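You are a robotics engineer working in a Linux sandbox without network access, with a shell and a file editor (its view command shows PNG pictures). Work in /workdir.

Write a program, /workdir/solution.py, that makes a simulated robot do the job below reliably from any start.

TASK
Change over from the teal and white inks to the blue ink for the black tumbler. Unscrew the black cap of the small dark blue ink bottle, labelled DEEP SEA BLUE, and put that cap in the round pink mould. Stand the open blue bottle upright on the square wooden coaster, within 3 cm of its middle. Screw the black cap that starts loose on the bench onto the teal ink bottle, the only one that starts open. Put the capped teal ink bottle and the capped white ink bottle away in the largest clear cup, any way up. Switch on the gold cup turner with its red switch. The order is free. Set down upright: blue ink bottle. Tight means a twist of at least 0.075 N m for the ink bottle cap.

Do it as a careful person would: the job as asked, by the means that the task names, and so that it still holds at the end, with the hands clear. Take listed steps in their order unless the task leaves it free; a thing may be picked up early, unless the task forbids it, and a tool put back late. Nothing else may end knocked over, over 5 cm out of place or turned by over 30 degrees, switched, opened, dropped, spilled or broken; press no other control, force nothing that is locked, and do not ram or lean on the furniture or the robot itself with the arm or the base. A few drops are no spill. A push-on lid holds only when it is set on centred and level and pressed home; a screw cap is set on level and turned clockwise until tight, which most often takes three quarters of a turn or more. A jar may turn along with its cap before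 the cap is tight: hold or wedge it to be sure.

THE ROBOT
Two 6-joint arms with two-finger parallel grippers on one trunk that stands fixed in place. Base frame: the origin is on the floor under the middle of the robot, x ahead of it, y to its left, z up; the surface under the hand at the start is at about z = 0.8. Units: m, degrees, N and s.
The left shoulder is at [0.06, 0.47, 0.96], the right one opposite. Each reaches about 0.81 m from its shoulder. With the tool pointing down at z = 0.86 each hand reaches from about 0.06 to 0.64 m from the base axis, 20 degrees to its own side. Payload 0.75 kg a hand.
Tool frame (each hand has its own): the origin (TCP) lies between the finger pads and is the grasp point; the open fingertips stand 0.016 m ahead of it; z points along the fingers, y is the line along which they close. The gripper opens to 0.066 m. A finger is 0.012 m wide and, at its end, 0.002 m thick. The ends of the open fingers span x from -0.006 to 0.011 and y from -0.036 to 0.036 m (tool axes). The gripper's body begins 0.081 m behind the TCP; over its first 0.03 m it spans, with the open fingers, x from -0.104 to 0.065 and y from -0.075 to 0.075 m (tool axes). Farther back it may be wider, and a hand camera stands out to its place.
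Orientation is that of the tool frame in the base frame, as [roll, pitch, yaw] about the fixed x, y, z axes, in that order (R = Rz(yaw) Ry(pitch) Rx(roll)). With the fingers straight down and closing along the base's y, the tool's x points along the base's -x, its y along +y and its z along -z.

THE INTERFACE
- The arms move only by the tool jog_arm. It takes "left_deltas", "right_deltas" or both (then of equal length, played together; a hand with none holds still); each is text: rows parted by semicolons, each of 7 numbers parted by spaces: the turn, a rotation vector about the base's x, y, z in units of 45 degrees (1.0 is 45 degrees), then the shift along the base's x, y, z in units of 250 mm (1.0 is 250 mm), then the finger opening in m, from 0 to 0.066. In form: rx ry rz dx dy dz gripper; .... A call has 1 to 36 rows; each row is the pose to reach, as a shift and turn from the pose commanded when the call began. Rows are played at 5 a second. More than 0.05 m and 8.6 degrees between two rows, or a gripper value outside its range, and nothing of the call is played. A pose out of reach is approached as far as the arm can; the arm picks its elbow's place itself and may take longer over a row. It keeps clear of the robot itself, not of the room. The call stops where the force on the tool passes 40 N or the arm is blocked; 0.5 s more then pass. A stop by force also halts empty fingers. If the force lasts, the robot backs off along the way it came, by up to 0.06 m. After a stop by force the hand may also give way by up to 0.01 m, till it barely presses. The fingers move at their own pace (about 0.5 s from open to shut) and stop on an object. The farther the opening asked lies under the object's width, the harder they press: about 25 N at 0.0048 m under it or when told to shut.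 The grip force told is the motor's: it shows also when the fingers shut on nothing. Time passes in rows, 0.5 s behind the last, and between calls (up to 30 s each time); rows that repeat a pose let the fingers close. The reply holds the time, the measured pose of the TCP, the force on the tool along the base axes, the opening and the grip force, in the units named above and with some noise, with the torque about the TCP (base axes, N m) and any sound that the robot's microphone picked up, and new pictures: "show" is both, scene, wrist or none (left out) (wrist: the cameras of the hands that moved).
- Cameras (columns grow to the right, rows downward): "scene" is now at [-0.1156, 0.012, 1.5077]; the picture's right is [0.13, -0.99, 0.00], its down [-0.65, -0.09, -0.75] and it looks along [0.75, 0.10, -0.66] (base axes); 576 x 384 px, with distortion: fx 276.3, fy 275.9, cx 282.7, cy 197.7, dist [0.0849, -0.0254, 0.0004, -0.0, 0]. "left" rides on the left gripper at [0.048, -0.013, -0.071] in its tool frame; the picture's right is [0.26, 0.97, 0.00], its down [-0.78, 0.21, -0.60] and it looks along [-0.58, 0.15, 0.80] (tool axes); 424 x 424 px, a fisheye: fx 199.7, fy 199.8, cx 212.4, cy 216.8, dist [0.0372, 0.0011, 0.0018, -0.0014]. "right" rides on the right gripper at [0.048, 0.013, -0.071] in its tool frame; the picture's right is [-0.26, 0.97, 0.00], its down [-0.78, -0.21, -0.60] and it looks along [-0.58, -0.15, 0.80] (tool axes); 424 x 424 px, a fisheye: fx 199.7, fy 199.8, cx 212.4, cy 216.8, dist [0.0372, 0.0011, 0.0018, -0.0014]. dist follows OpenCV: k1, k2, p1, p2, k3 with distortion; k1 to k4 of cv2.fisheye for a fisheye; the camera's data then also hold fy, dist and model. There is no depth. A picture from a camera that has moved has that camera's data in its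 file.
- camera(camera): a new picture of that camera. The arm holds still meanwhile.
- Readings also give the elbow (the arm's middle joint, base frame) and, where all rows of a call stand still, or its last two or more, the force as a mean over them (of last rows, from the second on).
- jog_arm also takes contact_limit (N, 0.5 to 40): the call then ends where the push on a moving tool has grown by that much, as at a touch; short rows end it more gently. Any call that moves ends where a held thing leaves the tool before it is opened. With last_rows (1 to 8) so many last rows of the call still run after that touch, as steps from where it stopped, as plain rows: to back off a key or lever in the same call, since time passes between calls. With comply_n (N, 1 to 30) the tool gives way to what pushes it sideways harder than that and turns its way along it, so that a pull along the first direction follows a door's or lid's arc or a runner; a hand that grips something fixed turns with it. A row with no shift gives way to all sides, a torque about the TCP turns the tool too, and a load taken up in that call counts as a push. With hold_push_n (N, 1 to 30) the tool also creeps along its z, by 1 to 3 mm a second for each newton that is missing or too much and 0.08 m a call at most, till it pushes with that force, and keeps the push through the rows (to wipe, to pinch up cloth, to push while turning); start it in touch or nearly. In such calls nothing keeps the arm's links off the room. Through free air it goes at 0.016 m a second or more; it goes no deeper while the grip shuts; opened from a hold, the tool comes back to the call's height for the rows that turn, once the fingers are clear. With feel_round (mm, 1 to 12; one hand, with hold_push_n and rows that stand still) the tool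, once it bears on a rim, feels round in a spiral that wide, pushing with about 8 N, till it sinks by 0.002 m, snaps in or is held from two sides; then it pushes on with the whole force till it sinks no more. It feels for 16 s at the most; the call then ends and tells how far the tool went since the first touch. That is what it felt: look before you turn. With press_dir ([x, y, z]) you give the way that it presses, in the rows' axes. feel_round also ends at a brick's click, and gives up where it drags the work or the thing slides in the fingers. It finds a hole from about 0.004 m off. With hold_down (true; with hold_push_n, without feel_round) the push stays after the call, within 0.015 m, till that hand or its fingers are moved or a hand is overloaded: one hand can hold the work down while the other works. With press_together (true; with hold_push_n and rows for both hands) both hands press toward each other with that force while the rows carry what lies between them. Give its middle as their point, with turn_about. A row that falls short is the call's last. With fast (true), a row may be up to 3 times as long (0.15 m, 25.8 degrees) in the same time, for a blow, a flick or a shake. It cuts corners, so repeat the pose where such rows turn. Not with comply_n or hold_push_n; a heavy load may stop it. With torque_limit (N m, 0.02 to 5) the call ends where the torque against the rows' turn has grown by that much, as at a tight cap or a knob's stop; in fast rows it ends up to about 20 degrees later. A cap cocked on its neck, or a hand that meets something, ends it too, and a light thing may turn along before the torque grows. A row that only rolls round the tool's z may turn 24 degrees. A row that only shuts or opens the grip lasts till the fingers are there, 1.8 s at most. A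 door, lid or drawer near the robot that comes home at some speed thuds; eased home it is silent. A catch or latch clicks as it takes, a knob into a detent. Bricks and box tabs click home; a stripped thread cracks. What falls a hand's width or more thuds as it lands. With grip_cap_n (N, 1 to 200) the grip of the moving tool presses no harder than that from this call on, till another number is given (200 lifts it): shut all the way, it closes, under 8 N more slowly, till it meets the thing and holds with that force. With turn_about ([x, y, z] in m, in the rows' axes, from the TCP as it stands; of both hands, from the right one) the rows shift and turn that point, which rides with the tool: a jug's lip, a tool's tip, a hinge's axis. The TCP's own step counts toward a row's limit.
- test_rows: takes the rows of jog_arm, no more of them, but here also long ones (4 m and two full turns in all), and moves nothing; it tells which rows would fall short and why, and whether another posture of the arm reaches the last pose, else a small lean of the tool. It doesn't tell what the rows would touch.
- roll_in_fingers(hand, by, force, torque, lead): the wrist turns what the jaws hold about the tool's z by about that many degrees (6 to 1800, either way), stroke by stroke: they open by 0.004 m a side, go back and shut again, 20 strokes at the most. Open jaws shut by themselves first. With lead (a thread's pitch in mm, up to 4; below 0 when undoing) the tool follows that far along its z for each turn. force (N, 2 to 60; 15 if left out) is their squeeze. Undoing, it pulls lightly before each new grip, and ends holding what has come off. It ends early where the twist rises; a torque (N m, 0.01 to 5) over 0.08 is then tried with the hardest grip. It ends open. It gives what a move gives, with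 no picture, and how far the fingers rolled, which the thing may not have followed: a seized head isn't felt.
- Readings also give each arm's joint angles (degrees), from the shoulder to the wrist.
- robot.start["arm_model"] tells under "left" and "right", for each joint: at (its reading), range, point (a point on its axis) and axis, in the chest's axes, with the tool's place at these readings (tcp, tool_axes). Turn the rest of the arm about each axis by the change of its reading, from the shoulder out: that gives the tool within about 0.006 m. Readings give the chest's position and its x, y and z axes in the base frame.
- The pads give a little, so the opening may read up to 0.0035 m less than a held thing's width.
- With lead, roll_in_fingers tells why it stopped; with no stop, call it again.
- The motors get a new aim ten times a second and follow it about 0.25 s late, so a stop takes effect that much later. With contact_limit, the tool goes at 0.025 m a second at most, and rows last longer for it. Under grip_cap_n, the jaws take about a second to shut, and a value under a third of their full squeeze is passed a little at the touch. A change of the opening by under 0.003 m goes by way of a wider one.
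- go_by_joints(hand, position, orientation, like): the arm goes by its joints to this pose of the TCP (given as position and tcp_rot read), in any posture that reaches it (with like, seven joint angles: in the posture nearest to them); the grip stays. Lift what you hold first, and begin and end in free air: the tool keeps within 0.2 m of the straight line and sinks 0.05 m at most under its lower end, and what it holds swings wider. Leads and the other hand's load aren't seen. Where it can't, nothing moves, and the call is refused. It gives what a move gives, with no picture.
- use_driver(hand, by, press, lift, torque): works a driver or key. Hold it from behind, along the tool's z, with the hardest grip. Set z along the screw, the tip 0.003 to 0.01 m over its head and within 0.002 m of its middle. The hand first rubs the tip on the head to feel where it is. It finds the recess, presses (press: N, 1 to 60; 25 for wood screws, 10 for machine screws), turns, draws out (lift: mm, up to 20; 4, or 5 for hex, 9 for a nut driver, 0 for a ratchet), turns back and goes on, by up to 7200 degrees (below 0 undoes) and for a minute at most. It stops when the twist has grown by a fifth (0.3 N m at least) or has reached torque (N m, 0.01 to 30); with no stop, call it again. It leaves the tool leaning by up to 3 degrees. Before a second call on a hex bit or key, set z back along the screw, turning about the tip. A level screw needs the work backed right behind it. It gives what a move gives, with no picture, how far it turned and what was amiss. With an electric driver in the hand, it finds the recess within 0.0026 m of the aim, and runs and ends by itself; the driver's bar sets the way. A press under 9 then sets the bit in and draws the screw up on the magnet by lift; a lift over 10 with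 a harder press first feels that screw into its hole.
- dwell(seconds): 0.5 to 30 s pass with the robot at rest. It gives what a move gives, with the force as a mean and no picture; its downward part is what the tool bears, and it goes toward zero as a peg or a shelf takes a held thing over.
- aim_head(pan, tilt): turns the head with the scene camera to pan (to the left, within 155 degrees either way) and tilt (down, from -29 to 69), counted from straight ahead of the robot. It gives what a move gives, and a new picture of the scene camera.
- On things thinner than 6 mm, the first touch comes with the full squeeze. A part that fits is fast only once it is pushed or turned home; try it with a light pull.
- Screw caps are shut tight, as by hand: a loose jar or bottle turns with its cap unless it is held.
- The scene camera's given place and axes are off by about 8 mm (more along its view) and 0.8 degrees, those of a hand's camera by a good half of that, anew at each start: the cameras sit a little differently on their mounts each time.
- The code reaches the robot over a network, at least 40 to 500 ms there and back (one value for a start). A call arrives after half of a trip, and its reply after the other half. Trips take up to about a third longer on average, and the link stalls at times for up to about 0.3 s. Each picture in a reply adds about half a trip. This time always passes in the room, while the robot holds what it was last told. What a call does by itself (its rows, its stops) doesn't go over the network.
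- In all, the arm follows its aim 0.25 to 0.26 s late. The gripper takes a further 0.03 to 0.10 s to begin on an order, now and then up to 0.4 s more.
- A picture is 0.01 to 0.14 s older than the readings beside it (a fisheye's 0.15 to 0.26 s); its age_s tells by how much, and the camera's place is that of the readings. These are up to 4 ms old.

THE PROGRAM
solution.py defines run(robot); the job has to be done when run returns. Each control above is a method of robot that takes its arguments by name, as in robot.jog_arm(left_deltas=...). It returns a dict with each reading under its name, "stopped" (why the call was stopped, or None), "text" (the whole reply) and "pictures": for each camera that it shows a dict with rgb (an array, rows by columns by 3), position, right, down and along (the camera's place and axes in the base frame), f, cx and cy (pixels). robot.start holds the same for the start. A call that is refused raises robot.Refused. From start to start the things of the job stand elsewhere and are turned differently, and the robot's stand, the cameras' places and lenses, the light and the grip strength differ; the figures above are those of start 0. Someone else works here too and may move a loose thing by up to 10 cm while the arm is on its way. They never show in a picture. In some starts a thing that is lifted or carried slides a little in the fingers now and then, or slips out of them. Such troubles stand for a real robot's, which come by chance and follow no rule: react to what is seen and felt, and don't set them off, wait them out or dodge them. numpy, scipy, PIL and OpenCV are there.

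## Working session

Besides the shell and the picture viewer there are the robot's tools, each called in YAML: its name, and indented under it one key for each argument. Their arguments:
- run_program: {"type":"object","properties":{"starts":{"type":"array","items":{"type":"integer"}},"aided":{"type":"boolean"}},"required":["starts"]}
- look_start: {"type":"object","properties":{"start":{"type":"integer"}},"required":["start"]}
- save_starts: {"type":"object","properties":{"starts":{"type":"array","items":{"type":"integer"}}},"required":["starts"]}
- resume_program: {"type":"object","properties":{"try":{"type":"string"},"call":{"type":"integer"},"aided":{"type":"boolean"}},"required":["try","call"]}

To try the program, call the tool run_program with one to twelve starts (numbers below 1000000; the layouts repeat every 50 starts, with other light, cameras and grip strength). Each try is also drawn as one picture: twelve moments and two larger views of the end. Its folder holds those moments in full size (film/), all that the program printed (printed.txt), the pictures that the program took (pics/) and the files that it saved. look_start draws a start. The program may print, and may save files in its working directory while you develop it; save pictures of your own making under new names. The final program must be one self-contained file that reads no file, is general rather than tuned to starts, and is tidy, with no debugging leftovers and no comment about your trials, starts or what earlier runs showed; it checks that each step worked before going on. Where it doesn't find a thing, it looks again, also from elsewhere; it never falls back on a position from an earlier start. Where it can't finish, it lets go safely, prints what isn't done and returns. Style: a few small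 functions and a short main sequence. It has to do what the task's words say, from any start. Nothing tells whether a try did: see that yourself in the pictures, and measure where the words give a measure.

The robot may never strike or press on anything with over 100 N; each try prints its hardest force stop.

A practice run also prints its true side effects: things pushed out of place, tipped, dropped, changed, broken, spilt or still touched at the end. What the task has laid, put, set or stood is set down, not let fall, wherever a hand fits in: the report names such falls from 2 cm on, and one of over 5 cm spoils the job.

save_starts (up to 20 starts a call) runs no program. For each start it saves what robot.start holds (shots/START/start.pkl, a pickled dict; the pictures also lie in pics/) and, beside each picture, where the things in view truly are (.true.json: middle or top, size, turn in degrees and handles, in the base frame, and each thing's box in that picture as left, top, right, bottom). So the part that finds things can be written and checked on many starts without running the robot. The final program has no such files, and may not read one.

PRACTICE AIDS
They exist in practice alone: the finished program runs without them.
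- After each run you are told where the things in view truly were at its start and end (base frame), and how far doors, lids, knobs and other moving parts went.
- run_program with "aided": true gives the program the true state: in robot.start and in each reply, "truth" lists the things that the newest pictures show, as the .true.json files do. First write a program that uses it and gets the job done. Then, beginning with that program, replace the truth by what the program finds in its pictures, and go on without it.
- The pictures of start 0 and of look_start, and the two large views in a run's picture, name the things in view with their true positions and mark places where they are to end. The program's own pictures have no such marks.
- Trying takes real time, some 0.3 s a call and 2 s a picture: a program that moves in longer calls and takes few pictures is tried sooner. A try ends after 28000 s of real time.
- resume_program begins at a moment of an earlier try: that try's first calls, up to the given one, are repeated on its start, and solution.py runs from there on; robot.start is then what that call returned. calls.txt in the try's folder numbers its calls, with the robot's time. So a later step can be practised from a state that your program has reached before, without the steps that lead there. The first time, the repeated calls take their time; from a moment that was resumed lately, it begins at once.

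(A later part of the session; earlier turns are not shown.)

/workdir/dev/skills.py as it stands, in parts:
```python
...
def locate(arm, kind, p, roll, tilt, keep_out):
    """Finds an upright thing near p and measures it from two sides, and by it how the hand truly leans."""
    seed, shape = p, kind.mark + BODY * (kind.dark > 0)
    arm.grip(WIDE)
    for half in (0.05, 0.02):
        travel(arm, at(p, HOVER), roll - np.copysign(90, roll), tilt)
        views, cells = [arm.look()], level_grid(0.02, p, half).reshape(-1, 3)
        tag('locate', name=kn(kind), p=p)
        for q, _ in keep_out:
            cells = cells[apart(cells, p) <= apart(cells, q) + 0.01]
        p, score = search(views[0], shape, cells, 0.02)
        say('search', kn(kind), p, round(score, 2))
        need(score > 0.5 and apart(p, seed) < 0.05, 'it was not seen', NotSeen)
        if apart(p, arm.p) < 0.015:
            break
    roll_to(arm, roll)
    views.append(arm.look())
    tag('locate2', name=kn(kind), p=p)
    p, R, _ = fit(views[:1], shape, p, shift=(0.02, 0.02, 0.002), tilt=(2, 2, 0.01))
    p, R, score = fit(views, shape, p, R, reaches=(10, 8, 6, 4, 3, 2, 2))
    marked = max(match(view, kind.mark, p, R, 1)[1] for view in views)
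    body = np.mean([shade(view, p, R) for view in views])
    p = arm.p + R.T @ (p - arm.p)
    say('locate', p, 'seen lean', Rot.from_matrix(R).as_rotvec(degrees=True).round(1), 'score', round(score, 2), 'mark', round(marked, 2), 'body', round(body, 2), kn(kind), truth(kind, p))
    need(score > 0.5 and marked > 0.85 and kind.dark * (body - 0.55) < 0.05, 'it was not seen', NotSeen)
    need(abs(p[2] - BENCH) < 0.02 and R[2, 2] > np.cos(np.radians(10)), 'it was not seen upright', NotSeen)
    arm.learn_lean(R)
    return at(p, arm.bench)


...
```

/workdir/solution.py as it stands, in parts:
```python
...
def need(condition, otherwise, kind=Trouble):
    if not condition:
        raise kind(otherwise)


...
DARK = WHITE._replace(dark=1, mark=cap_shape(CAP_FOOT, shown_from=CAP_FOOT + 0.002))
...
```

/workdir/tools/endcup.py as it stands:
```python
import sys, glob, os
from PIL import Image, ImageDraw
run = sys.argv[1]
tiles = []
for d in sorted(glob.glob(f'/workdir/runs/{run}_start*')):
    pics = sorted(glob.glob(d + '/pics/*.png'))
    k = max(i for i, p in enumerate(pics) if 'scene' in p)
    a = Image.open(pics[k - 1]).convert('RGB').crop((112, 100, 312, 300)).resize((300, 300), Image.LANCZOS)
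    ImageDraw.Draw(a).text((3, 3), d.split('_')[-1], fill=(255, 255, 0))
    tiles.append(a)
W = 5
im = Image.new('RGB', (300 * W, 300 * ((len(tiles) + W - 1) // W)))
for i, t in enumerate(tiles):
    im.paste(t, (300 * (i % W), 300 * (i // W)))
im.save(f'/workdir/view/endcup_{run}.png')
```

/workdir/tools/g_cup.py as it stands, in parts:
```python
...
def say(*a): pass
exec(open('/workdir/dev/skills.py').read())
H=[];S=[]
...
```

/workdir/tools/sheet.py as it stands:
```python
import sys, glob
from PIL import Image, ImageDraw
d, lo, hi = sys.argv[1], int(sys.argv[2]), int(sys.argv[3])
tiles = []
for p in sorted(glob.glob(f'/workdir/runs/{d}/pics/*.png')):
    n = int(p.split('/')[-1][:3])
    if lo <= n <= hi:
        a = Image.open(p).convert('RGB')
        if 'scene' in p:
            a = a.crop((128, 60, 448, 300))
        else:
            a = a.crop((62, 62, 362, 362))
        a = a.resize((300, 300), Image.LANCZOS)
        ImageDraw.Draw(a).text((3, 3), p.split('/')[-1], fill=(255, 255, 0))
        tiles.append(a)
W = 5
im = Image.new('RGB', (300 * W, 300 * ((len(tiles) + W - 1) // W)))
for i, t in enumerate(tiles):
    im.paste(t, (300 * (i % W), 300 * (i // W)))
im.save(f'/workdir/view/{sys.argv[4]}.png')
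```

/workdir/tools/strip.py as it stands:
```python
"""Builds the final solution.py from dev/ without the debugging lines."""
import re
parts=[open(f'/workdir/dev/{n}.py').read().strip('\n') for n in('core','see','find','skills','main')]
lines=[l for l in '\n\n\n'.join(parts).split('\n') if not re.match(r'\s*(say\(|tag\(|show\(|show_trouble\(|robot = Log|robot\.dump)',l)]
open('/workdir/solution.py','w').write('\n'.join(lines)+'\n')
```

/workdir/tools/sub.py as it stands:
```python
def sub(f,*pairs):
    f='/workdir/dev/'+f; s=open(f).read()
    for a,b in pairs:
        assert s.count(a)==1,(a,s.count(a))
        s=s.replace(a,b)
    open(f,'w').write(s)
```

View /workdir/view/a36.png

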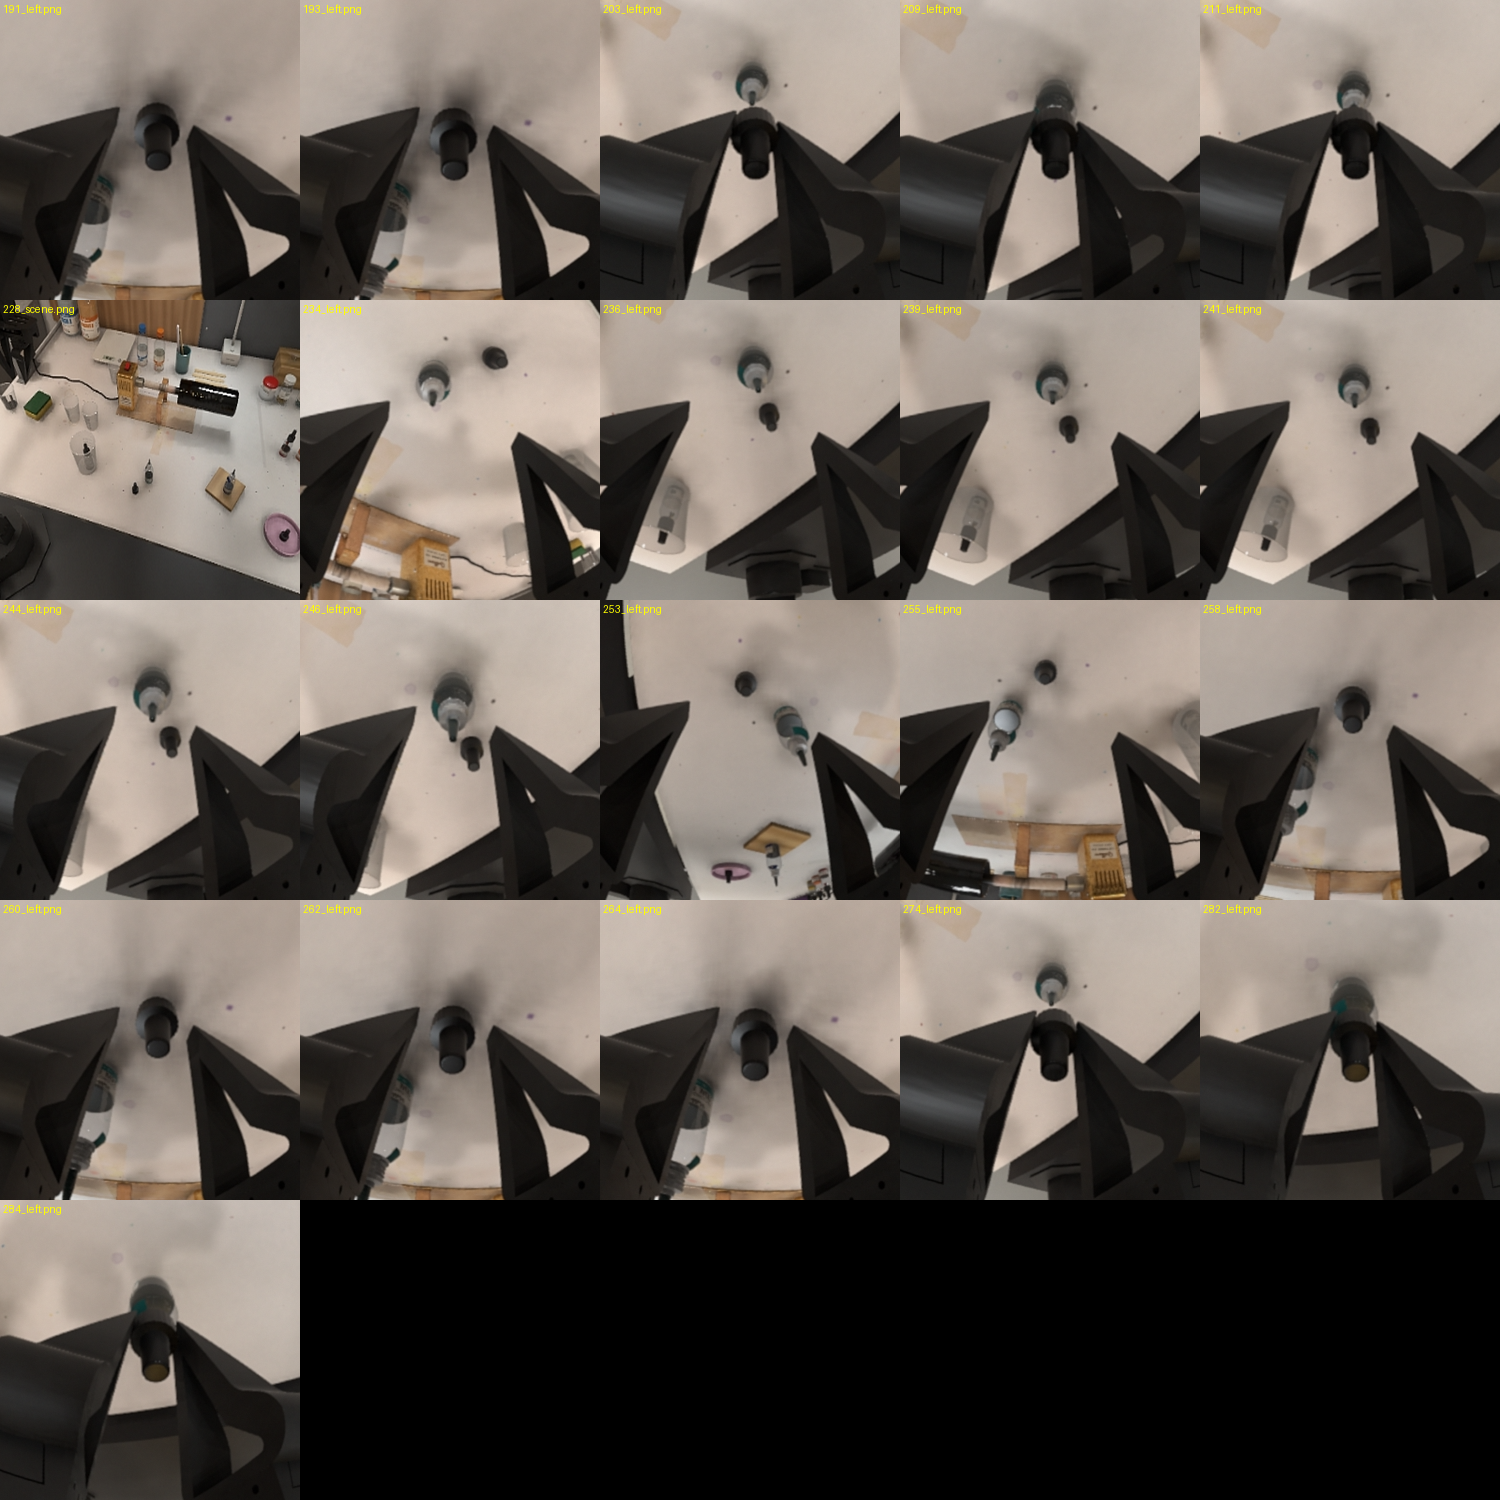

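```bash
cd /workdir; cp solution.py /tmp/final_v1.py; cp -r dev dev_bak_0640; cd tools; python3 - <<'E'
from sub import sub
sub('skills.py', ("""    need(score > 0.5 and marked > 0.85 and kind.dark * (body - 0.55) < 0.05, 'it was not seen', NotSeen)
""", """    need(score > 0.5 and marked > (0.76 if kind is DARK else 0.85), 'it was not seen', NotSeen)
    need(kind.dark * (body - 0.55) < 0.05, 'another bottle stands there', NotSeen)
"""))
E
python3 strip.py; cd ..; diff /tmp/final_v1.py solution.py; python3 -m py_compile solution.py
```

```text
618c618,619
<     need(score > 0.5 and marked > 0.85 and kind.dark * (body - 0.55) < 0.05, 'it was not seen', NotSeen)
---
>     need(score > 0.5 and marked > (0.76 if kind is DARK else 0.85), 'it was not seen', NotSeen)
>     need(kind.dark * (body - 0.55) < 0.05, 'another bottle stands there', NotSeen)
```

run_program:
  starts: [1041,1000,1003,1007,1010,1012,1015,1018,1021,1024,1027,1029]

```text
start 1041: the program ran to its end; ended at 436 s after 282 calls; force stops 0; side effects: none; picture: runs/040_start1041/film.png
truly, at the start (base frame, m): blue ink bottle middle [0.3, -0.15, 0.843], turned -90.0 degrees; coaster mould middle [0.292, -0.446, 0.807], turned 172.0 degrees; wooden coaster middle [0.395, -0.152, 0.806], turned 13.0 degrees; teal ink bottle middle [0.381, -0.012, 0.843], turned -28.0 degrees; large mixing cup middle [0.432, 0.122, 0.845], turned -123.0 degrees; white ink bottle middle [0.3, 0.2, 0.843], turned -90.0 degrees; turner switch middle [0.65, 0.204, 0.941], turned to -12.0 degrees (shut -12.0, open 12.0); ink bottle cap middle [0.3, 0.2, 0.873], turned -90.0 degrees; ink bottle cap middle [0.32, 0.08, 0.817], turned -90.0 degrees; ink bottle cap middle [0.3, -0.15, 0.873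], turned -90.0 degrees; ink bottle cap middle [0.596, -0.479, 0.873], turned -69.0 degrees; ink bottle cap middle [0.597, -0.423, 0.873], turned -89.0 degrees; ink bottle cap middle [0.596, -0.529, 0.873], turned -91.0 degrees; orange ink bottle middle [0.596, -0.479, 0.843], turned -69.0 degrees; red ink bottle middle [0.597, -0.423, 0.843], turned -89.0 degrees; yellow ink bottle middle [0.596, -0.529, 0.843], turned -91.0 degrees
truly, at the end (base frame, m): blue ink bottle middle [0.389, -0.155, 0.855], turned -71.0 degrees; coaster mould middle [0.292, -0.446, 0.807], turned 172.0 degrees; wooden coaster middle [0.395, -0.152, 0.806], turned 13.0 degrees; teal ink bottle middle [0.444, 0.136, 0.847], turned -88.0 degrees; large mixing cup middle [0.435, 0.123, 0.845], turned -126.0 degrees; white ink bottle middle [0.424, 0.112, 0.847], turned -88.0 degrees; turner switch middle [0.65, 0.204, 0.941], turned to 12.0 degrees (shut -12.0, open 12.0); ink bottle cap middle [0.282, -0.443, 0.821], turned 114.0 degrees; mixing cup middle [0.525, 0.405, 0.833], turned -108.0 degrees; sponge middle [0.52, 0.56, 0.816]; mixing cup middle [0.515, 0.32, 0.833], turned -94.0 degrees; ink bottle cap middle [0.596, -0.479, 0.873], turned -69.0 degrees; ink bottle cap middle [0.597, -0.423, 0.873], turned -89.0 degrees; ink bottle cap middle [0.596, -0.529, 0.873], turned -91.0 degrees; used cup middle [0.5, 0.675, 0.833], turned -110.0 degrees; orange ink bottle middle [0.596, -0.479, 0.843], turned -69.0 degrees
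truly, parts that move: turner switch turns from -12 (shut) to 12 (open) degrees: -12 at the start, -12 to 12 on the way, 12 at the end; drive socket turns from 0 (shut) to 360 (open) degrees: 0 at the start, 0 to 76.9 on the way, 76.9 at the end; kitchen scale tare button slides from 0 (shut) to 2 (open) mm: -0 at the start, -0 to -0 on the way, -0 at the end

start 1000: the program ran to its end; ended at 520 s after 274 calls; force stops 0; side effects: none; picture: runs/040_start1000/film.png
truly, at the start (base frame, m): blue ink bottle middle [0.35, -0.1, 0.843], turned -90.0 degrees; coaster mould middle [0.326, -0.243, 0.807], turned -90.0 degrees; wooden coaster middle [0.474, -0.162, 0.806], turned -152.0 degrees; teal ink bottle middle [0.326, -0.028, 0.843], turned -60.0 degrees; large mixing cup middle [0.461, 0.237, 0.845], turned 61.0 degrees; white ink bottle middle [0.35, 0.25, 0.843], turned -90.0 degrees; turner switch middle [0.7, 0.254, 0.941], turned to -12.0 degrees (shut -12.0, open 12.0); ink bottle cap middle [0.35, 0.25, 0.873], turned -90.0 degrees; ink bottle cap middle [0.37, 0.13, 0.817], turned -90.0 degrees; ink bottle cap middle [0.35, -0.1, 0.873], turned -90.0 degrees
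truly, at the end (base frame, m): blue ink bottle middle [0.47, -0.167, 0.855], turned -42.0 degrees; coaster mould middle [0.326, -0.243, 0.807], turned -90.0 degrees; wooden coaster middle [0.474, -0.162, 0.806], turned -152.0 degrees; teal ink bottle middle [0.474, 0.247, 0.847], turned -92.0 degrees; large mixing cup middle [0.466, 0.234, 0.845], turned 63.0 degrees; white ink bottle middle [0.459, 0.219, 0.847], turned -78.0 degrees; turner switch middle [0.7, 0.254, 0.941], turned to 12.0 degrees (shut -12.0, open 12.0); ink bottle cap middle [0.474, 0.247, 0.877], turned -138.0 degrees; ink bottle cap middle [0.322, -0.246, 0.821], turned -169.0 degrees; ink bottle cap middle [0.459, 0.219, 0.877], turned -78.0 degrees; mixing cup middle [0.575, 0.455, 0.833], turned -108.0 degrees; mixing cup middle [0.565, 0.37, 0.833], turned -94.0 degrees; sponge middle [0.57, 0.61, 0.816]; ink bottle cap middle [0.646, -0.479, 0.873], turned -91.0 degrees; ink bottle cap middle [0.646, -0.429, 0.873], turned -69.0 degrees; ink bottle cap middle [0.647, -0.373, 0.873], turned -89.0 degrees
truly, parts that move: turner switch turns from -12 (shut) to 12 (open) degrees: -12 at the start, -12 to 12 on the way, 12 at the end; drive socket turns from 0 (shut) to 360 (open) degrees: 0 at the start, 0 to 88 on the way, 88 at the end

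start 1003: the program ran to its end; ended at 420 s after 272 calls; force stops 0; side effects: none; picture: runs/040_start1003/film.png
truly, at the start (base frame, m): blue ink bottle middle [0.35, -0.15, 0.843], turned -90.0 degrees; coaster mould middle [0.309, -0.4, 0.807], turned 133.0 degrees; wooden coaster middle [0.483, -0.348, 0.806], turned -8.0 degrees; teal ink bottle middle [0.489, 0.069, 0.843], turned -15.0 degrees; large mixing cup middle [0.453, 0.271, 0.845], turned 179.0 degrees; white ink bottle middle [0.35, 0.2, 0.843], turned -90.0 degrees; ink bottle cap middle [0.35, -0.15, 0.873], turned -90.0 degrees; ink bottle cap middle [0.35, 0.2, 0.873], turned -90.0 degrees; ink bottle cap middle [0.37, 0.08, 0.817], turned -90.0 degrees
truly, at the end (base frame, m): blue ink bottle middle [0.488, -0.349, 0.855], turned -45.0 degrees; coaster mould middle [0.31, -0.394, 0.807], turned 133.0 degrees; wooden coaster middle [0.483, -0.348, 0.806], turned -7.0 degrees; teal ink bottle middle [0.467, 0.282, 0.847], turned -47.0 degrees; large mixing cup middle [0.46, 0.269, 0.845], turned 177.0 degrees; white ink bottle middle [0.453, 0.255, 0.847], turned -79.0 degrees; turner switch middle [0.7, 0.204, 0.941], turned to 12.0 degrees (shut -12.0, open 12.0); ink bottle cap middle [0.315, -0.398, 0.821], turned 174.0 degrees; ink bottle cap middle [0.467, 0.282, 0.877], turned -114.0 degrees; ink bottle cap middle [0.453, 0.255, 0.877], turned -79.0 degrees; mixing cup middle [0.575, 0.405, 0.833], turned -108.0 degrees; sponge middle [0.57, 0.56, 0.816]; mixing cup middle [0.565, 0.32, 0.833], turned -94.0 degrees; ink bottle cap middle [0.646, -0.479, 0.873], turned -69.0 degrees; ink bottle cap middle [0.647, -0.423, 0.873], turned -89.0 degrees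; ink bottle cap middle [0.646, -0.529, 0.873], turned -91.0 degrees
truly, parts that move: turner switch turns from -12 (shut) to 12 (open) degrees: -12 at the start, -12 to 12 on the way, 12 at the end; drive socket turns from 0 (shut) to 360 (open) degrees: 0 at the start, 0 to 81.4 on the way, 81.4 at the end

start 1007: the program ran to its end; ended at 464 s after 281 calls; force stops 0; side effects: none; picture: runs/040_start1007/film.png
truly, at the start (base frame, m): blue ink bottle middle [0.35, -0.1, 0.843], turned -90.0 degrees; coaster mould middle [0.344, -0.287, 0.807], turned 3.0 degrees; wooden coaster middle [0.483, -0.137, 0.806], turned -118.0 degrees; teal ink bottle middle [0.473, 0.063, 0.843], turned 167.0 degrees; large mixing cup middle [0.455, 0.376, 0.845], turned -30.0 degrees; white ink bottle middle [0.35, 0.25, 0.843], turned -90.0 degrees; ink bottle cap middle [0.35, 0.25, 0.873], turned -90.0 degrees; ink bottle cap middle [0.37, 0.13, 0.817], turned -90.0 degrees; ink bottle cap middle [0.35, -0.1, 0.873], turned -90.0 degrees
truly, at the end (base frame, m): blue ink bottle middle [0.483, -0.131, 0.855], turned -36.0 degrees; coaster mould middle [0.344, -0.287, 0.807], turned 3.0 degrees; wooden coaster middle [0.483, -0.137, 0.806], turned -118.0 degrees; teal ink bottle middle [0.466, 0.392, 0.847], turned 138.0 degrees; large mixing cup middle [0.461, 0.377, 0.845], turned -26.0 degrees; white ink bottle middle [0.46, 0.363, 0.847], turned -51.0 degrees; turner switch middle [0.7, 0.254, 0.941], turned to 12.0 degrees (shut -12.0, open 12.0); ink bottle cap middle [0.466, 0.392, 0.877], turned -77.0 degrees; ink bottle cap middle [0.46, 0.363, 0.877], turned -51.0 degrees; ink bottle cap middle [0.341, -0.28, 0.821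], turned -168.0 degrees; mixing cup middle [0.575, 0.455, 0.833], turned -108.0 degrees; mixing cup middle [0.565, 0.37, 0.833], turned -94.0 degrees; sponge middle [0.57, 0.61, 0.816]; ink bottle cap middle [0.646, -0.479, 0.873], turned -91.0 degrees; ink bottle cap middle [0.646, -0.429, 0.873], turned -69.0 degrees; ink bottle cap middle [0.647, -0.373, 0.873], turned -89.0 degrees
truly, parts that move: drive socket turns from 0 (shut) to 360 (open) degrees: 0 at the start, 0 to 86.2 on the way, 86.2 at the end; turner switch turns from -12 (shut) to 12 (open) degrees: -12 at the start, -12 to 12 on the way, 12 at the end; kitchen scale tare button slides from 0 (shut) to 2 (open) mm: -0 at the start, -0 to -0 on the way, -0 at the end

start 1010: the program ran to its end; ended at 493 s after 248 calls; force stops 0; side effects: none; picture: runs/040_start1010/film.png
truly, at the start (base frame, m): blue ink bottle middle [0.3, -0.15, 0.843], turned -90.0 degrees; coaster mould middle [0.322, -0.439, 0.807], turned 61.0 degrees; wooden coaster middle [0.419, -0.273, 0.806], turned -174.0 degrees; teal ink bottle middle [0.45, 0.1, 0.843], turned 93.0 degrees; large mixing cup middle [0.393, 0.199, 0.845], turned -145.0 degrees; white ink bottle middle [0.3, 0.2, 0.843], turned -90.0 degrees; turner switch middle [0.65, 0.204, 0.941], turned to -12.0 degrees (shut -12.0, open 12.0); ink bottle cap middle [0.3, 0.2, 0.873], turned -90.0 degrees; ink bottle cap middle [0.32, 0.08, 0.817], turned -90.0 degrees; ink bottle cap middle [0.596, -0.479, 0.873], turned -69.0 degrees; ink bottle cap middle [0.596, -0.529, 0.873], turned -91.0 degrees; ink bottle cap middle [0.597, -0.423, 0.873], turned -89.0 degrees; mixing cup middle [0.515, 0.32, 0.833], turned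 -94.0 degrees; ink bottle cap middle [0.3, -0.15, 0.873], turned -90.0 degrees; orange ink bottle middle [0.596, -0.479, 0.843], turned -69.0 degrees; yellow ink bottle middle [0.596, -0.529, 0.843], turned -91.0 degrees
truly, at the end (base frame, m): blue ink bottle middle [0.413, -0.274, 0.855], turned -52.0 degrees; coaster mould middle [0.322, -0.439, 0.807], turned 61.0 degrees; wooden coaster middle [0.419, -0.273, 0.806], turned -174.0 degrees; teal ink bottle middle [0.408, 0.209, 0.847], turned 32.0 degrees; large mixing cup middle [0.398, 0.197, 0.845], turned -148.0 degrees; white ink bottle middle [0.39, 0.183, 0.847], turned -74.0 degrees; turner switch middle [0.651, 0.204, 0.941], turned to 12.0 degrees (shut -12.0, open 12.0); ink bottle cap middle [0.317, -0.435, 0.821], turned 156.0 degrees; mixing cup middle [0.525, 0.405, 0.833], turned -108.0 degrees; ink bottle cap middle [0.408, 0.209, 0.877], turned -138.0 degrees; sponge middle [0.52, 0.56, 0.816]; ink bottle cap middle [0.39, 0.183, 0.877], turned -74.0 degrees; mixing cup middle [0.515, 0.32, 0.833], turned -94.0 degrees; ink bottle cap middle [0.596, -0.479, 0.873], turned -69.0 degrees; ink bottle cap middle [0.596, -0.529, 0.873], turned -91.0 degrees; ink bottle cap middle [0.597, -0.423, 0.873], turned -89.0 degrees
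truly, parts that move: turner switch turns from -12 (shut) to 12 (open) degrees: -12 at the start, -12 to 12 on the way, 12 at the end; drive socket turns from 0 (shut) to 360 (open) degrees: 0 at the start, 0 to 90.7 on the way, 90.7 at the end; kitchen scale tare button slides from 0 (shut) to 2 (open) mm: -0 at the start, -0 to -0 on the way, -0 at the end

start 1012: the program ran to its end; ended at 434 s after 286 calls; force stops 0; side effects: none; picture: runs/040_start1012/film.png
truly, at the start (base frame, m): blue ink bottle middle [0.35, -0.15, 0.843], turned -90.0 degrees; coaster mould middle [0.421, -0.404, 0.807], turned 128.0 degrees; wooden coaster middle [0.475, -0.199, 0.806], turned -10.0 degrees; teal ink bottle middle [0.45, -0.083, 0.843], turned -130.0 degrees; large mixing cup middle [0.438, 0.083, 0.845], turned -92.0 degrees; white ink bottle middle [0.35, 0.2, 0.843], turned -90.0 degrees; turner switch middle [0.7, 0.204, 0.941], turned to -12.0 degrees (shut -12.0, open 12.0); ink bottle cap middle [0.35, 0.2, 0.873], turned -90.0 degrees; ink bottle cap middle [0.37, 0.08, 0.817], turned -90.0 degrees; ink bottle cap middle [0.35, -0.15, 0.873], turned -90.0 degrees; ink bottle cap middle [0.646, -0.479, 0.873], turned -69.0 degrees
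truly, at the end (base frame, m): blue ink bottle middle [0.47, -0.203, 0.855], turned -42.0 degrees; coaster mould middle [0.421, -0.404, 0.807], turned 128.0 degrees; wooden coaster middle [0.475, -0.199, 0.806], turned -10.0 degrees; teal ink bottle middle [0.457, 0.094, 0.847], turned -165.0 degrees; large mixing cup middle [0.445, 0.083, 0.845], turned -94.0 degrees; white ink bottle middle [0.434, 0.071, 0.847], turned -97.0 degrees; turner switch middle [0.7, 0.204, 0.941], turned to 12.0 degrees (shut -12.0, open 12.0); ink bottle cap middle [0.416, -0.401, 0.821], turned 167.0 degrees; mixing cup middle [0.575, 0.405, 0.833], turned -108.0 degrees; sponge middle [0.57, 0.56, 0.816]; mixing cup middle [0.565, 0.32, 0.833], turned -94.0 degrees; ink bottle cap middle [0.646, -0.479, 0.873], turned -69.0 degrees; ink bottle cap middle [0.647, -0.423, 0.873], turned -89.0 degrees; ink bottle cap middle [0.646, -0.529, 0.873], turned -91.0 degrees; used cup middle [0.55, 0.675, 0.833], turned -110.0 degrees; orange ink bottle middle [0.646, -0.479, 0.843], turned -69.0 degrees
truly, parts that move: turner switch turns from -12 (shut) to 12 (open) degrees: -12 at the start, -12 to 12 on the way, 12 at the end; drive socket turns from 0 (shut) to 360 (open) degrees: 0 at the start, 0 to 80.5 on the way, 80.5 at the end; kitchen scale tare button slides from 0 (shut) to 2 (open) mm: -0 at the start, -0 to -0 on the way, -0 at the end

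start 1015: the program ran to its end; ended at 453 s after 261 calls; force stops 0; side effects: none; picture: runs/040_start1015/film.png
truly, at the start (base frame, m): blue ink bottle middle [0.35, -0.1, 0.843], turned -90.0 degrees; coaster mould middle [0.31, -0.279, 0.807], turned 83.0 degrees; wooden coaster middle [0.446, -0.24, 0.806], turned 162.0 degrees; teal ink bottle middle [0.423, 0.116, 0.843], turned -74.0 degrees; large mixing cup middle [0.431, 0.374, 0.845], turned -7.0 degrees; white ink bottle middle [0.35, 0.25, 0.843], turned -90.0 degrees; turner switch middle [0.7, 0.254, 0.941], turned to -12.0 degrees (shut -12.0, open 12.0); ink bottle cap middle [0.35, 0.25, 0.873], turned -90.0 degrees; ink bottle cap middle [0.37, 0.13, 0.817], turned -90.0 degrees; ink bottle cap middle [0.35, -0.1, 0.873], turned -90.0 degrees; ink bottle cap middle [0.646, -0.479, 0.873], turned -91.0 degrees
truly, at the end (base frame, m): blue ink bottle middle [0.436, -0.242, 0.855], turned -66.0 degrees; coaster mould middle [0.311, -0.278, 0.807], turned 83.0 degrees; wooden coaster middle [0.446, -0.24, 0.806], turned 162.0 degrees; teal ink bottle middle [0.442, 0.39, 0.847], turned -91.0 degrees; large mixing cup middle [0.438, 0.374, 0.845], turned 2.0 degrees; white ink bottle middle [0.438, 0.358, 0.847], turned -46.0 degrees; turner switch middle [0.7, 0.254, 0.941], turned to 12.0 degrees (shut -12.0, open 12.0); ink bottle cap middle [0.442, 0.39, 0.877], turned 12.0 degrees; ink bottle cap middle [0.438, 0.358, 0.877], turned -46.0 degrees; ink bottle cap middle [0.306, -0.281, 0.821], turned 162.0 degrees; mixing cup middle [0.575, 0.455, 0.833], turned -108.0 degrees; mixing cup middle [0.565, 0.37, 0.833], turned -94.0 degrees; ink bottle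 cap middle [0.646, -0.479, 0.873], turned -91.0 degrees; ink bottle cap middle [0.646, -0.429, 0.873], turned -69.0 degrees; sponge middle [0.57, 0.61, 0.816]; ink bottle cap middle [0.647, -0.373, 0.873], turned -89.0 degrees
truly, parts that move: turner switch turns from -12 (shut) to 12 (open) degrees: -12 at the start, -12 to 12 on the way, 12 at the end; drive socket turns from 0 (shut) to 360 (open) degrees: 0 at the start, 0 to 83.2 on the way, 83.2 at the end; kitchen scale tare button slides from 0 (shut) to 2 (open) mm: -0 at the start, -0 to -0 on the way, -0 at the end

start 1018: the program ran to its end; ended at 678 s after 410 calls; force stops 0; side effects: none; picture: runs/040_start1018/film.png
truly, at the start (base frame, m): blue ink bottle middle [0.35, -0.1, 0.843], turned -90.0 degrees; coaster mould middle [0.361, -0.283, 0.807], turned 81.0 degrees; wooden coaster middle [0.491, -0.188, 0.806], turned 172.0 degrees; teal ink bottle middle [0.491, -0.061, 0.843], turned -89.0 degrees; large mixing cup middle [0.491, 0.154, 0.845], turned 111.0 degrees; white ink bottle middle [0.35, 0.25, 0.843], turned -90.0 degrees; turner switch middle [0.7, 0.254, 0.941], turned to -12.0 degrees (shut -12.0, open 12.0); ink bottle cap middle [0.35, 0.25, 0.873], turned -90.0 degrees; ink bottle cap middle [0.37, 0.13, 0.817], turned -90.0 degrees; ink bottle cap middle [0.35, -0.1, 0.873], turned -90.0 degrees; ink bottle cap middle [0.646, -0.479, 0.873], turned -91.0 degrees
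truly, at the end (base frame, m): blue ink bottle middle [0.494, -0.185, 0.855], turned -42.0 degrees; coaster mould middle [0.362, -0.283, 0.807], turned 80.0 degrees; wooden coaster middle [0.492, -0.188, 0.806], turned 172.0 degrees; teal ink bottle middle [0.52, 0.158, 0.847], turned 117.0 degrees; large mixing cup middle [0.509, 0.146, 0.845], turned 107.0 degrees; white ink bottle middle [0.501, 0.136, 0.847], turned -59.0 degrees; turner switch middle [0.7, 0.254, 0.941], turned to 12.0 degrees (shut -12.0, open 12.0); ink bottle cap middle [0.36, -0.279, 0.821], turned -156.0 degrees; mixing cup middle [0.575, 0.455, 0.833], turned -108.0 degrees; mixing cup middle [0.565, 0.37, 0.833], turned -94.0 degrees; sponge middle [0.57, 0.61, 0.816]; ink bottle cap middle [0.646, -0.479, 0.873], turned -91.0 degrees; ink bottle cap middle [0.646, -0.429, 0.873], turned -69.0 degrees; ink bottle cap middle [0.647, -0.373, 0.873], turned -89.0 degrees; ink bottle cap middle [0.52, 0.158, 0.877], turned 105.0 degrees; yellow ink bottle middle [0.646, -0.479, 0.843], turned -91.0 degrees
truly, parts that move: turner switch turns from -12 (shut) to 12 (open) degrees: -12 at the start, -12 to 12 on the way, 12 at the end; drive socket turns from 0 (shut) to 360 (open) degrees: 0 at the start, 0 to 87.8 on the way, 87.8 at the end
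put_white_in_cup: stopped in row 9 (left hand): the held thing left the tool; the commanded pose is now the measured one
put_white_in_cup: it was not found
tighten_teal_cap: it slid in the fingers

start 1021: the program ran to its end; ended at 549 s after 273 calls; force stops 0; side effects: none; picture: runs/040_start1021/film.png
truly, at the start (base frame, m): blue ink bottle middle [0.3, -0.2, 0.843], turned -90.0 degrees; coaster mould middle [0.295, -0.441, 0.807], turned -163.0 degrees; wooden coaster middle [0.393, -0.224, 0.806], turned 75.0 degrees; teal ink bottle middle [0.444, -0.041, 0.843], turned 45.0 degrees; large mixing cup middle [0.434, 0.069, 0.845], turned -127.0 degrees; white ink bottle middle [0.3, 0.15, 0.843], turned -90.0 degrees; turner switch middle [0.65, 0.154, 0.941], turned to -12.0 degrees (shut -12.0, open 12.0); ink bottle cap middle [0.3, -0.2, 0.873], turned -90.0 degrees; ink bottle cap middle [0.32, 0.03, 0.817], turned -90.0 degrees; sponge middle [0.52, 0.51, 0.816]; ink bottle cap middle [0.3, 0.15, 0.873], turned -90.0 degrees; mixing cup middle [0.525, 0.355, 0.833], turned -108.0 degrees; used cup middle [0.5, 0.625, 0.833], turned -110.0 degrees; mixing cup middle [0.515, 0.27, 0.833], turned -94.0 degrees
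truly, at the end (base frame, m): blue ink bottle middle [0.398, -0.22, 0.855], turned -52.0 degrees; coaster mould middle [0.296, -0.441, 0.807], turned -164.0 degrees; wooden coaster middle [0.393, -0.224, 0.806], turned 75.0 degrees; teal ink bottle middle [0.451, 0.076, 0.847], turned 26.0 degrees; large mixing cup middle [0.44, 0.069, 0.845], turned -134.0 degrees; white ink bottle middle [0.427, 0.06, 0.847], turned -92.0 degrees; turner switch middle [0.65, 0.154, 0.941], turned to 12.0 degrees (shut -12.0, open 12.0); ink bottle cap middle [0.299, -0.439, 0.821], turned 128.0 degrees; sponge middle [0.52, 0.51, 0.816]; mixing cup middle [0.525, 0.355, 0.833], turned -108.0 degrees; used cup middle [0.5, 0.625, 0.833], turned -110.0 degrees; ink bottle cap middle [0.597, -0.473, 0.873], turned -89.0 degrees; ink bottle cap middle [0.596, -0.529, 0.873], turned -69.0 degrees; ink bottle cap middle [0.596, -0.579, 0.873], turned -91.0 degrees; mixing cup middle [0.515, 0.27, 0.833], turned -94.0 degrees; red ink bottle middle [0.597, -0.473, 0.843], turned -89.0 degrees
truly, parts that move: turner switch turns from -12 (shut) to 12 (open) degrees: -12 at the start, -12 to 12 on the way, 12 at the end; drive socket turns from 0 (shut) to 360 (open) degrees: 0 at the start, 0 to 92.6 on the way, 92.6 at the end

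start 1024: the program ran to its end; ended at 487 s after 321 calls; force stops 0; side effects: none; picture: runs/040_start1024/film.png
truly, at the start (base frame, m): blue ink bottle middle [0.3, -0.15, 0.843], turned -90.0 degrees; coaster mould middle [0.358, -0.43, 0.807], turned -49.0 degrees; wooden coaster middle [0.408, -0.145, 0.806], turned 35.0 degrees; teal ink bottle middle [0.261, -0.036, 0.843], turned -171.0 degrees; large mixing cup middle [0.404, 0.32, 0.845], turned 35.0 degrees; white ink bottle middle [0.3, 0.2, 0.843], turned -90.0 degrees; turner switch middle [0.65, 0.204, 0.941], turned to -12.0 degrees (shut -12.0, open 12.0); ink bottle cap middle [0.3, -0.15, 0.873], turned -90.0 degrees; ink bottle cap middle [0.3, 0.2, 0.873], turned -90.0 degrees; ink bottle cap middle [0.32, 0.08, 0.817], turned -90.0 degrees
truly, at the end (base frame, m): blue ink bottle middle [0.411, -0.14, 0.855], turned -8.0 degrees; coaster mould middle [0.359, -0.43, 0.807], turned -49.0 degrees; wooden coaster middle [0.408, -0.145, 0.806], turned 35.0 degrees; teal ink bottle middle [0.421, 0.334, 0.847], turned -172.0 degrees; large mixing cup middle [0.413, 0.32, 0.845], turned 34.0 degrees; white ink bottle middle [0.409, 0.306, 0.847], turned -69.0 degrees; turner switch middle [0.65, 0.204, 0.941], turned to 12.0 degrees (shut -12.0, open 12.0); ink bottle cap middle [0.421, 0.334, 0.877], turned -105.0 degrees; ink bottle cap middle [0.409, 0.306, 0.877], turned -69.0 degrees; ink bottle cap middle [0.361, -0.422, 0.821], turned 167.0 degrees; mixing cup middle [0.525, 0.405, 0.833], turned -108.0 degrees; sponge middle [0.52, 0.56, 0.816]; mixing cup middle [0.515, 0.32, 0.833], turned -94.0 degrees; ink bottle cap middle [0.596, -0.479, 0.873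], turned -69.0 degrees; ink bottle cap middle [0.596, -0.529, 0.873], turned -91.0 degrees; ink bottle cap middle [0.597, -0.423, 0.873], turned -89.0 degrees
truly, parts that move: turner switch turns from -12 (shut) to 12 (open) degrees: -12 at the start, -12 to 12 on the way, 12 at the end; drive socket turns from 0 (shut) to 360 (open) degrees: 0 at the start, 0 to 79.1 on the way, 79.1 at the end; kitchen scale tare button slides from 0 (shut) to 2 (open) mm: -0 at the start, -0 to -0 on the way, -0 at the end
put_cap_on_teal: the thread did not take

start 1027: the program ran to its end; ended at 602 s after 353 calls; force stops 0; side effects: none; picture: runs/040_start1027/film.png
truly, at the start (base frame, m): blue ink bottle middle [0.3, -0.2, 0.843], turned -90.0 degrees; coaster mould middle [0.37, -0.388, 0.807], turned -157.0 degrees; wooden coaster middle [0.433, -0.226, 0.806], turned 97.0 degrees; teal ink bottle middle [0.292, -0.139, 0.843], turned 147.0 degrees; large mixing cup middle [0.402, 0.241, 0.845], turned 151.0 degrees; white ink bottle middle [0.3, 0.15, 0.843], turned -90.0 degrees; turner switch middle [0.65, 0.154, 0.941], turned to -12.0 degrees (shut -12.0, open 12.0); ink bottle cap middle [0.3, 0.15, 0.873], turned -90.0 degrees; ink bottle cap middle [0.3, -0.2, 0.873], turned -90.0 degrees; ink bottle cap middle [0.32, 0.03, 0.817], turned -90.0 degrees
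truly, at the end (base frame, m): blue ink bottle middle [0.44, -0.22, 0.855], turned -19.0 degrees; coaster mould middle [0.371, -0.388, 0.807], turned -157.0 degrees; wooden coaster middle [0.434, -0.226, 0.806], turned 97.0 degrees; teal ink bottle middle [0.415, 0.255, 0.847], turned 147.0 degrees; large mixing cup middle [0.406, 0.241, 0.845], turned 149.0 degrees; white ink bottle middle [0.4, 0.227, 0.847], turned -74.0 degrees; turner switch middle [0.651, 0.154, 0.941], turned to 12.0 degrees (shut -12.0, open 12.0); ink bottle cap middle [0.375, -0.381, 0.821], turned 173.0 degrees; ink bottle cap middle [0.415, 0.255, 0.877], turned -120.0 degrees; ink bottle cap middle [0.4, 0.227, 0.877], turned -74.0 degrees; sponge middle [0.52, 0.51, 0.816]; mixing cup middle [0.525, 0.355, 0.833], turned -108.0 degrees; used cup middle [0.5, 0.625, 0.833], turned -110.0 degrees; ink bottle cap middle [0.597, -0.473, 0.873], turned -89.0 degrees; ink bottle cap middle [0.595, -0.529, 0.873], turned -69.0 degrees; ink bottle cap middle [0.596, -0.579, 0.873], turned -91.0 degrees
truly, parts that move: turner switch turns from -12 (shut) to 12 (open) degrees: -12 at the start, -12 to 12 on the way, 12 at the end; drive socket turns from 0 (shut) to 360 (open) degrees: 0 at the start, 0 to 84.8 on the way, 84.8 at the end; kitchen scale tare button slides from 0 (shut) to 2 (open) mm: -0 at the start, -0 to -0 on the way, -0 at the end
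put_cap_on_teal: the thread did not take

start 1029: the program ran to its end; ended at 482 s after 258 calls; force stops 0; side effects: none; picture: runs/040_start1029/film.png
truly, at the start (base frame, m): blue ink bottle middle [0.3, -0.1, 0.843], turned -90.0 degrees; coaster mould middle [0.258, -0.376, 0.807], turned 34.0 degrees; wooden coaster middle [0.411, -0.31, 0.806], turned -61.0 degrees; teal ink bottle middle [0.336, 0.039, 0.843], turned -36.0 degrees; large mixing cup middle [0.405, 0.179, 0.845], turned -149.0 degrees; white ink bottle middle [0.3, 0.25, 0.843], turned -90.0 degrees; turner switch middle [0.65, 0.254, 0.941], turned to -12.0 degrees (shut -12.0, open 12.0); ink bottle cap middle [0.3, 0.25, 0.873], turned -90.0 degrees; ink bottle cap middle [0.32, 0.13, 0.817], turned -90.0 degrees; ink bottle cap middle [0.596, -0.479, 0.873], turned -91.0 degrees; ink bottle cap middle [0.596, -0.429, 0.873], turned -69.0 degrees; ink bottle cap middle [0.3, -0.1, 0.873], turned -90.0 degrees; ink bottle cap middle [0.597, -0.373, 0.873], turned -89.0 degrees; mixing cup middle [0.515, 0.37, 0.833], turned -94.0 degrees; yellow ink bottle middle [0.596, -0.479, 0.843], turned -91.0 degrees; orange ink bottle middle [0.596, -0.429, 0.843], turned -69.0 degrees
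truly, at the end (base frame, m): blue ink bottle middle [0.408, -0.309, 0.855], turned -41.0 degrees; coaster mould middle [0.258, -0.376, 0.807], turned 34.0 degrees; wooden coaster middle [0.411, -0.31, 0.806], turned -61.0 degrees; teal ink bottle middle [0.422, 0.188, 0.847], turned -82.0 degrees; large mixing cup middle [0.412, 0.178, 0.845], turned -153.0 degrees; white ink bottle middle [0.402, 0.165, 0.847], turned -94.0 degrees; turner switch middle [0.65, 0.254, 0.941], turned to 12.0 degrees (shut -12.0, open 12.0); ink bottle cap middle [0.248, -0.372, 0.821], turned 155.0 degrees; mixing cup middle [0.525, 0.455, 0.833], turned -108.0 degrees; mixing cup middle [0.515, 0.37, 0.833], turned -94.0 degrees; ink bottle cap middle [0.596, -0.479, 0.873], turned -91.0 degrees; ink bottle cap middle [0.596, -0.429, 0.873], turned -69.0 degrees; ink bottle cap middle [0.422, 0.188, 0.877], turned -57.0 degrees; sponge middle [0.52, 0.61, 0.816]; ink bottle cap middle [0.597, -0.373, 0.873], turned -89.0 degrees; ink bottle cap middle [0.402, 0.165, 0.877], turned -94.0 degrees
truly, parts that move: turner switch turns from -12 (shut) to 12 (open) degrees: -12 at the start, -12 to 12 on the way, 12 at the end; drive socket turns from 0 (shut) to 360 (open) degrees: 0 at the start, 0 to 88.3 on the way, 88.3 at the end
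```

```bash
cd /workdir; python3 tools/endcup.py 040; python3 tools/sheet.py 040_start1018 22 125 a18; ls runs/040_start1018/pics | grep png | tr '\n' ' '
```

```text
000_left.png 000_right.png 000_scene.png 002_scene.png 003_left.png 004_right.png 005_scene.png 010_left.png 012_left.png 016_left.png 018_left.png 021_left.png 023_left.png 032_scene.png 040_left.png 050_right.png 053_right.png 059_scene.png 064_left.png 069_left.png 073_left.png 075_left.png 078_left.png 081_left.png 084_left.png 086_left.png 088_left.png 121_scene.png 127_left.png 129_left.png 132_left.png 135_left.png 137_left.png 139_left.png 145_left.png 147_left.png 149_left.png 151_left.png 161_left.png 162_left.png 166_scene.png 171_right.png 174_right.png 177_right.png 179_right.png 181_right.png 183_right.png 195_right.png 197_right.png 199_right.png 201_right.png 215_right.png 218_right.png 224_right.png 227_right.png 229_right.png 234_right.png 237_right.png 246_right.png 250_scene.png 256_right.png 258_right.png 262_right.png 264_right.png 266_right.png 268_right.png 270_right.png 291_left.png 293_left.png 295_left.png 297_left.png 300_left.png 302_left.png 309_left.png 311_left.png 314_left.png 316_left.png 318_left.png 320_left.png 322_left.png 324_left.png 334_left.png 341_left.png 344_left.png 364_scene.png 371_left.png 373_left.png 376_left.png 378_left.png 380_left.png 382_left.png 385_left.png 394_left.png 396_left.png 398_left.png 400_left.png 415_left.png 417_left.png 419_left.png 421_left.png 431_left.png 432_left.png 437_scene.png 443_left.png 447_left.png 449_left.png 
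```

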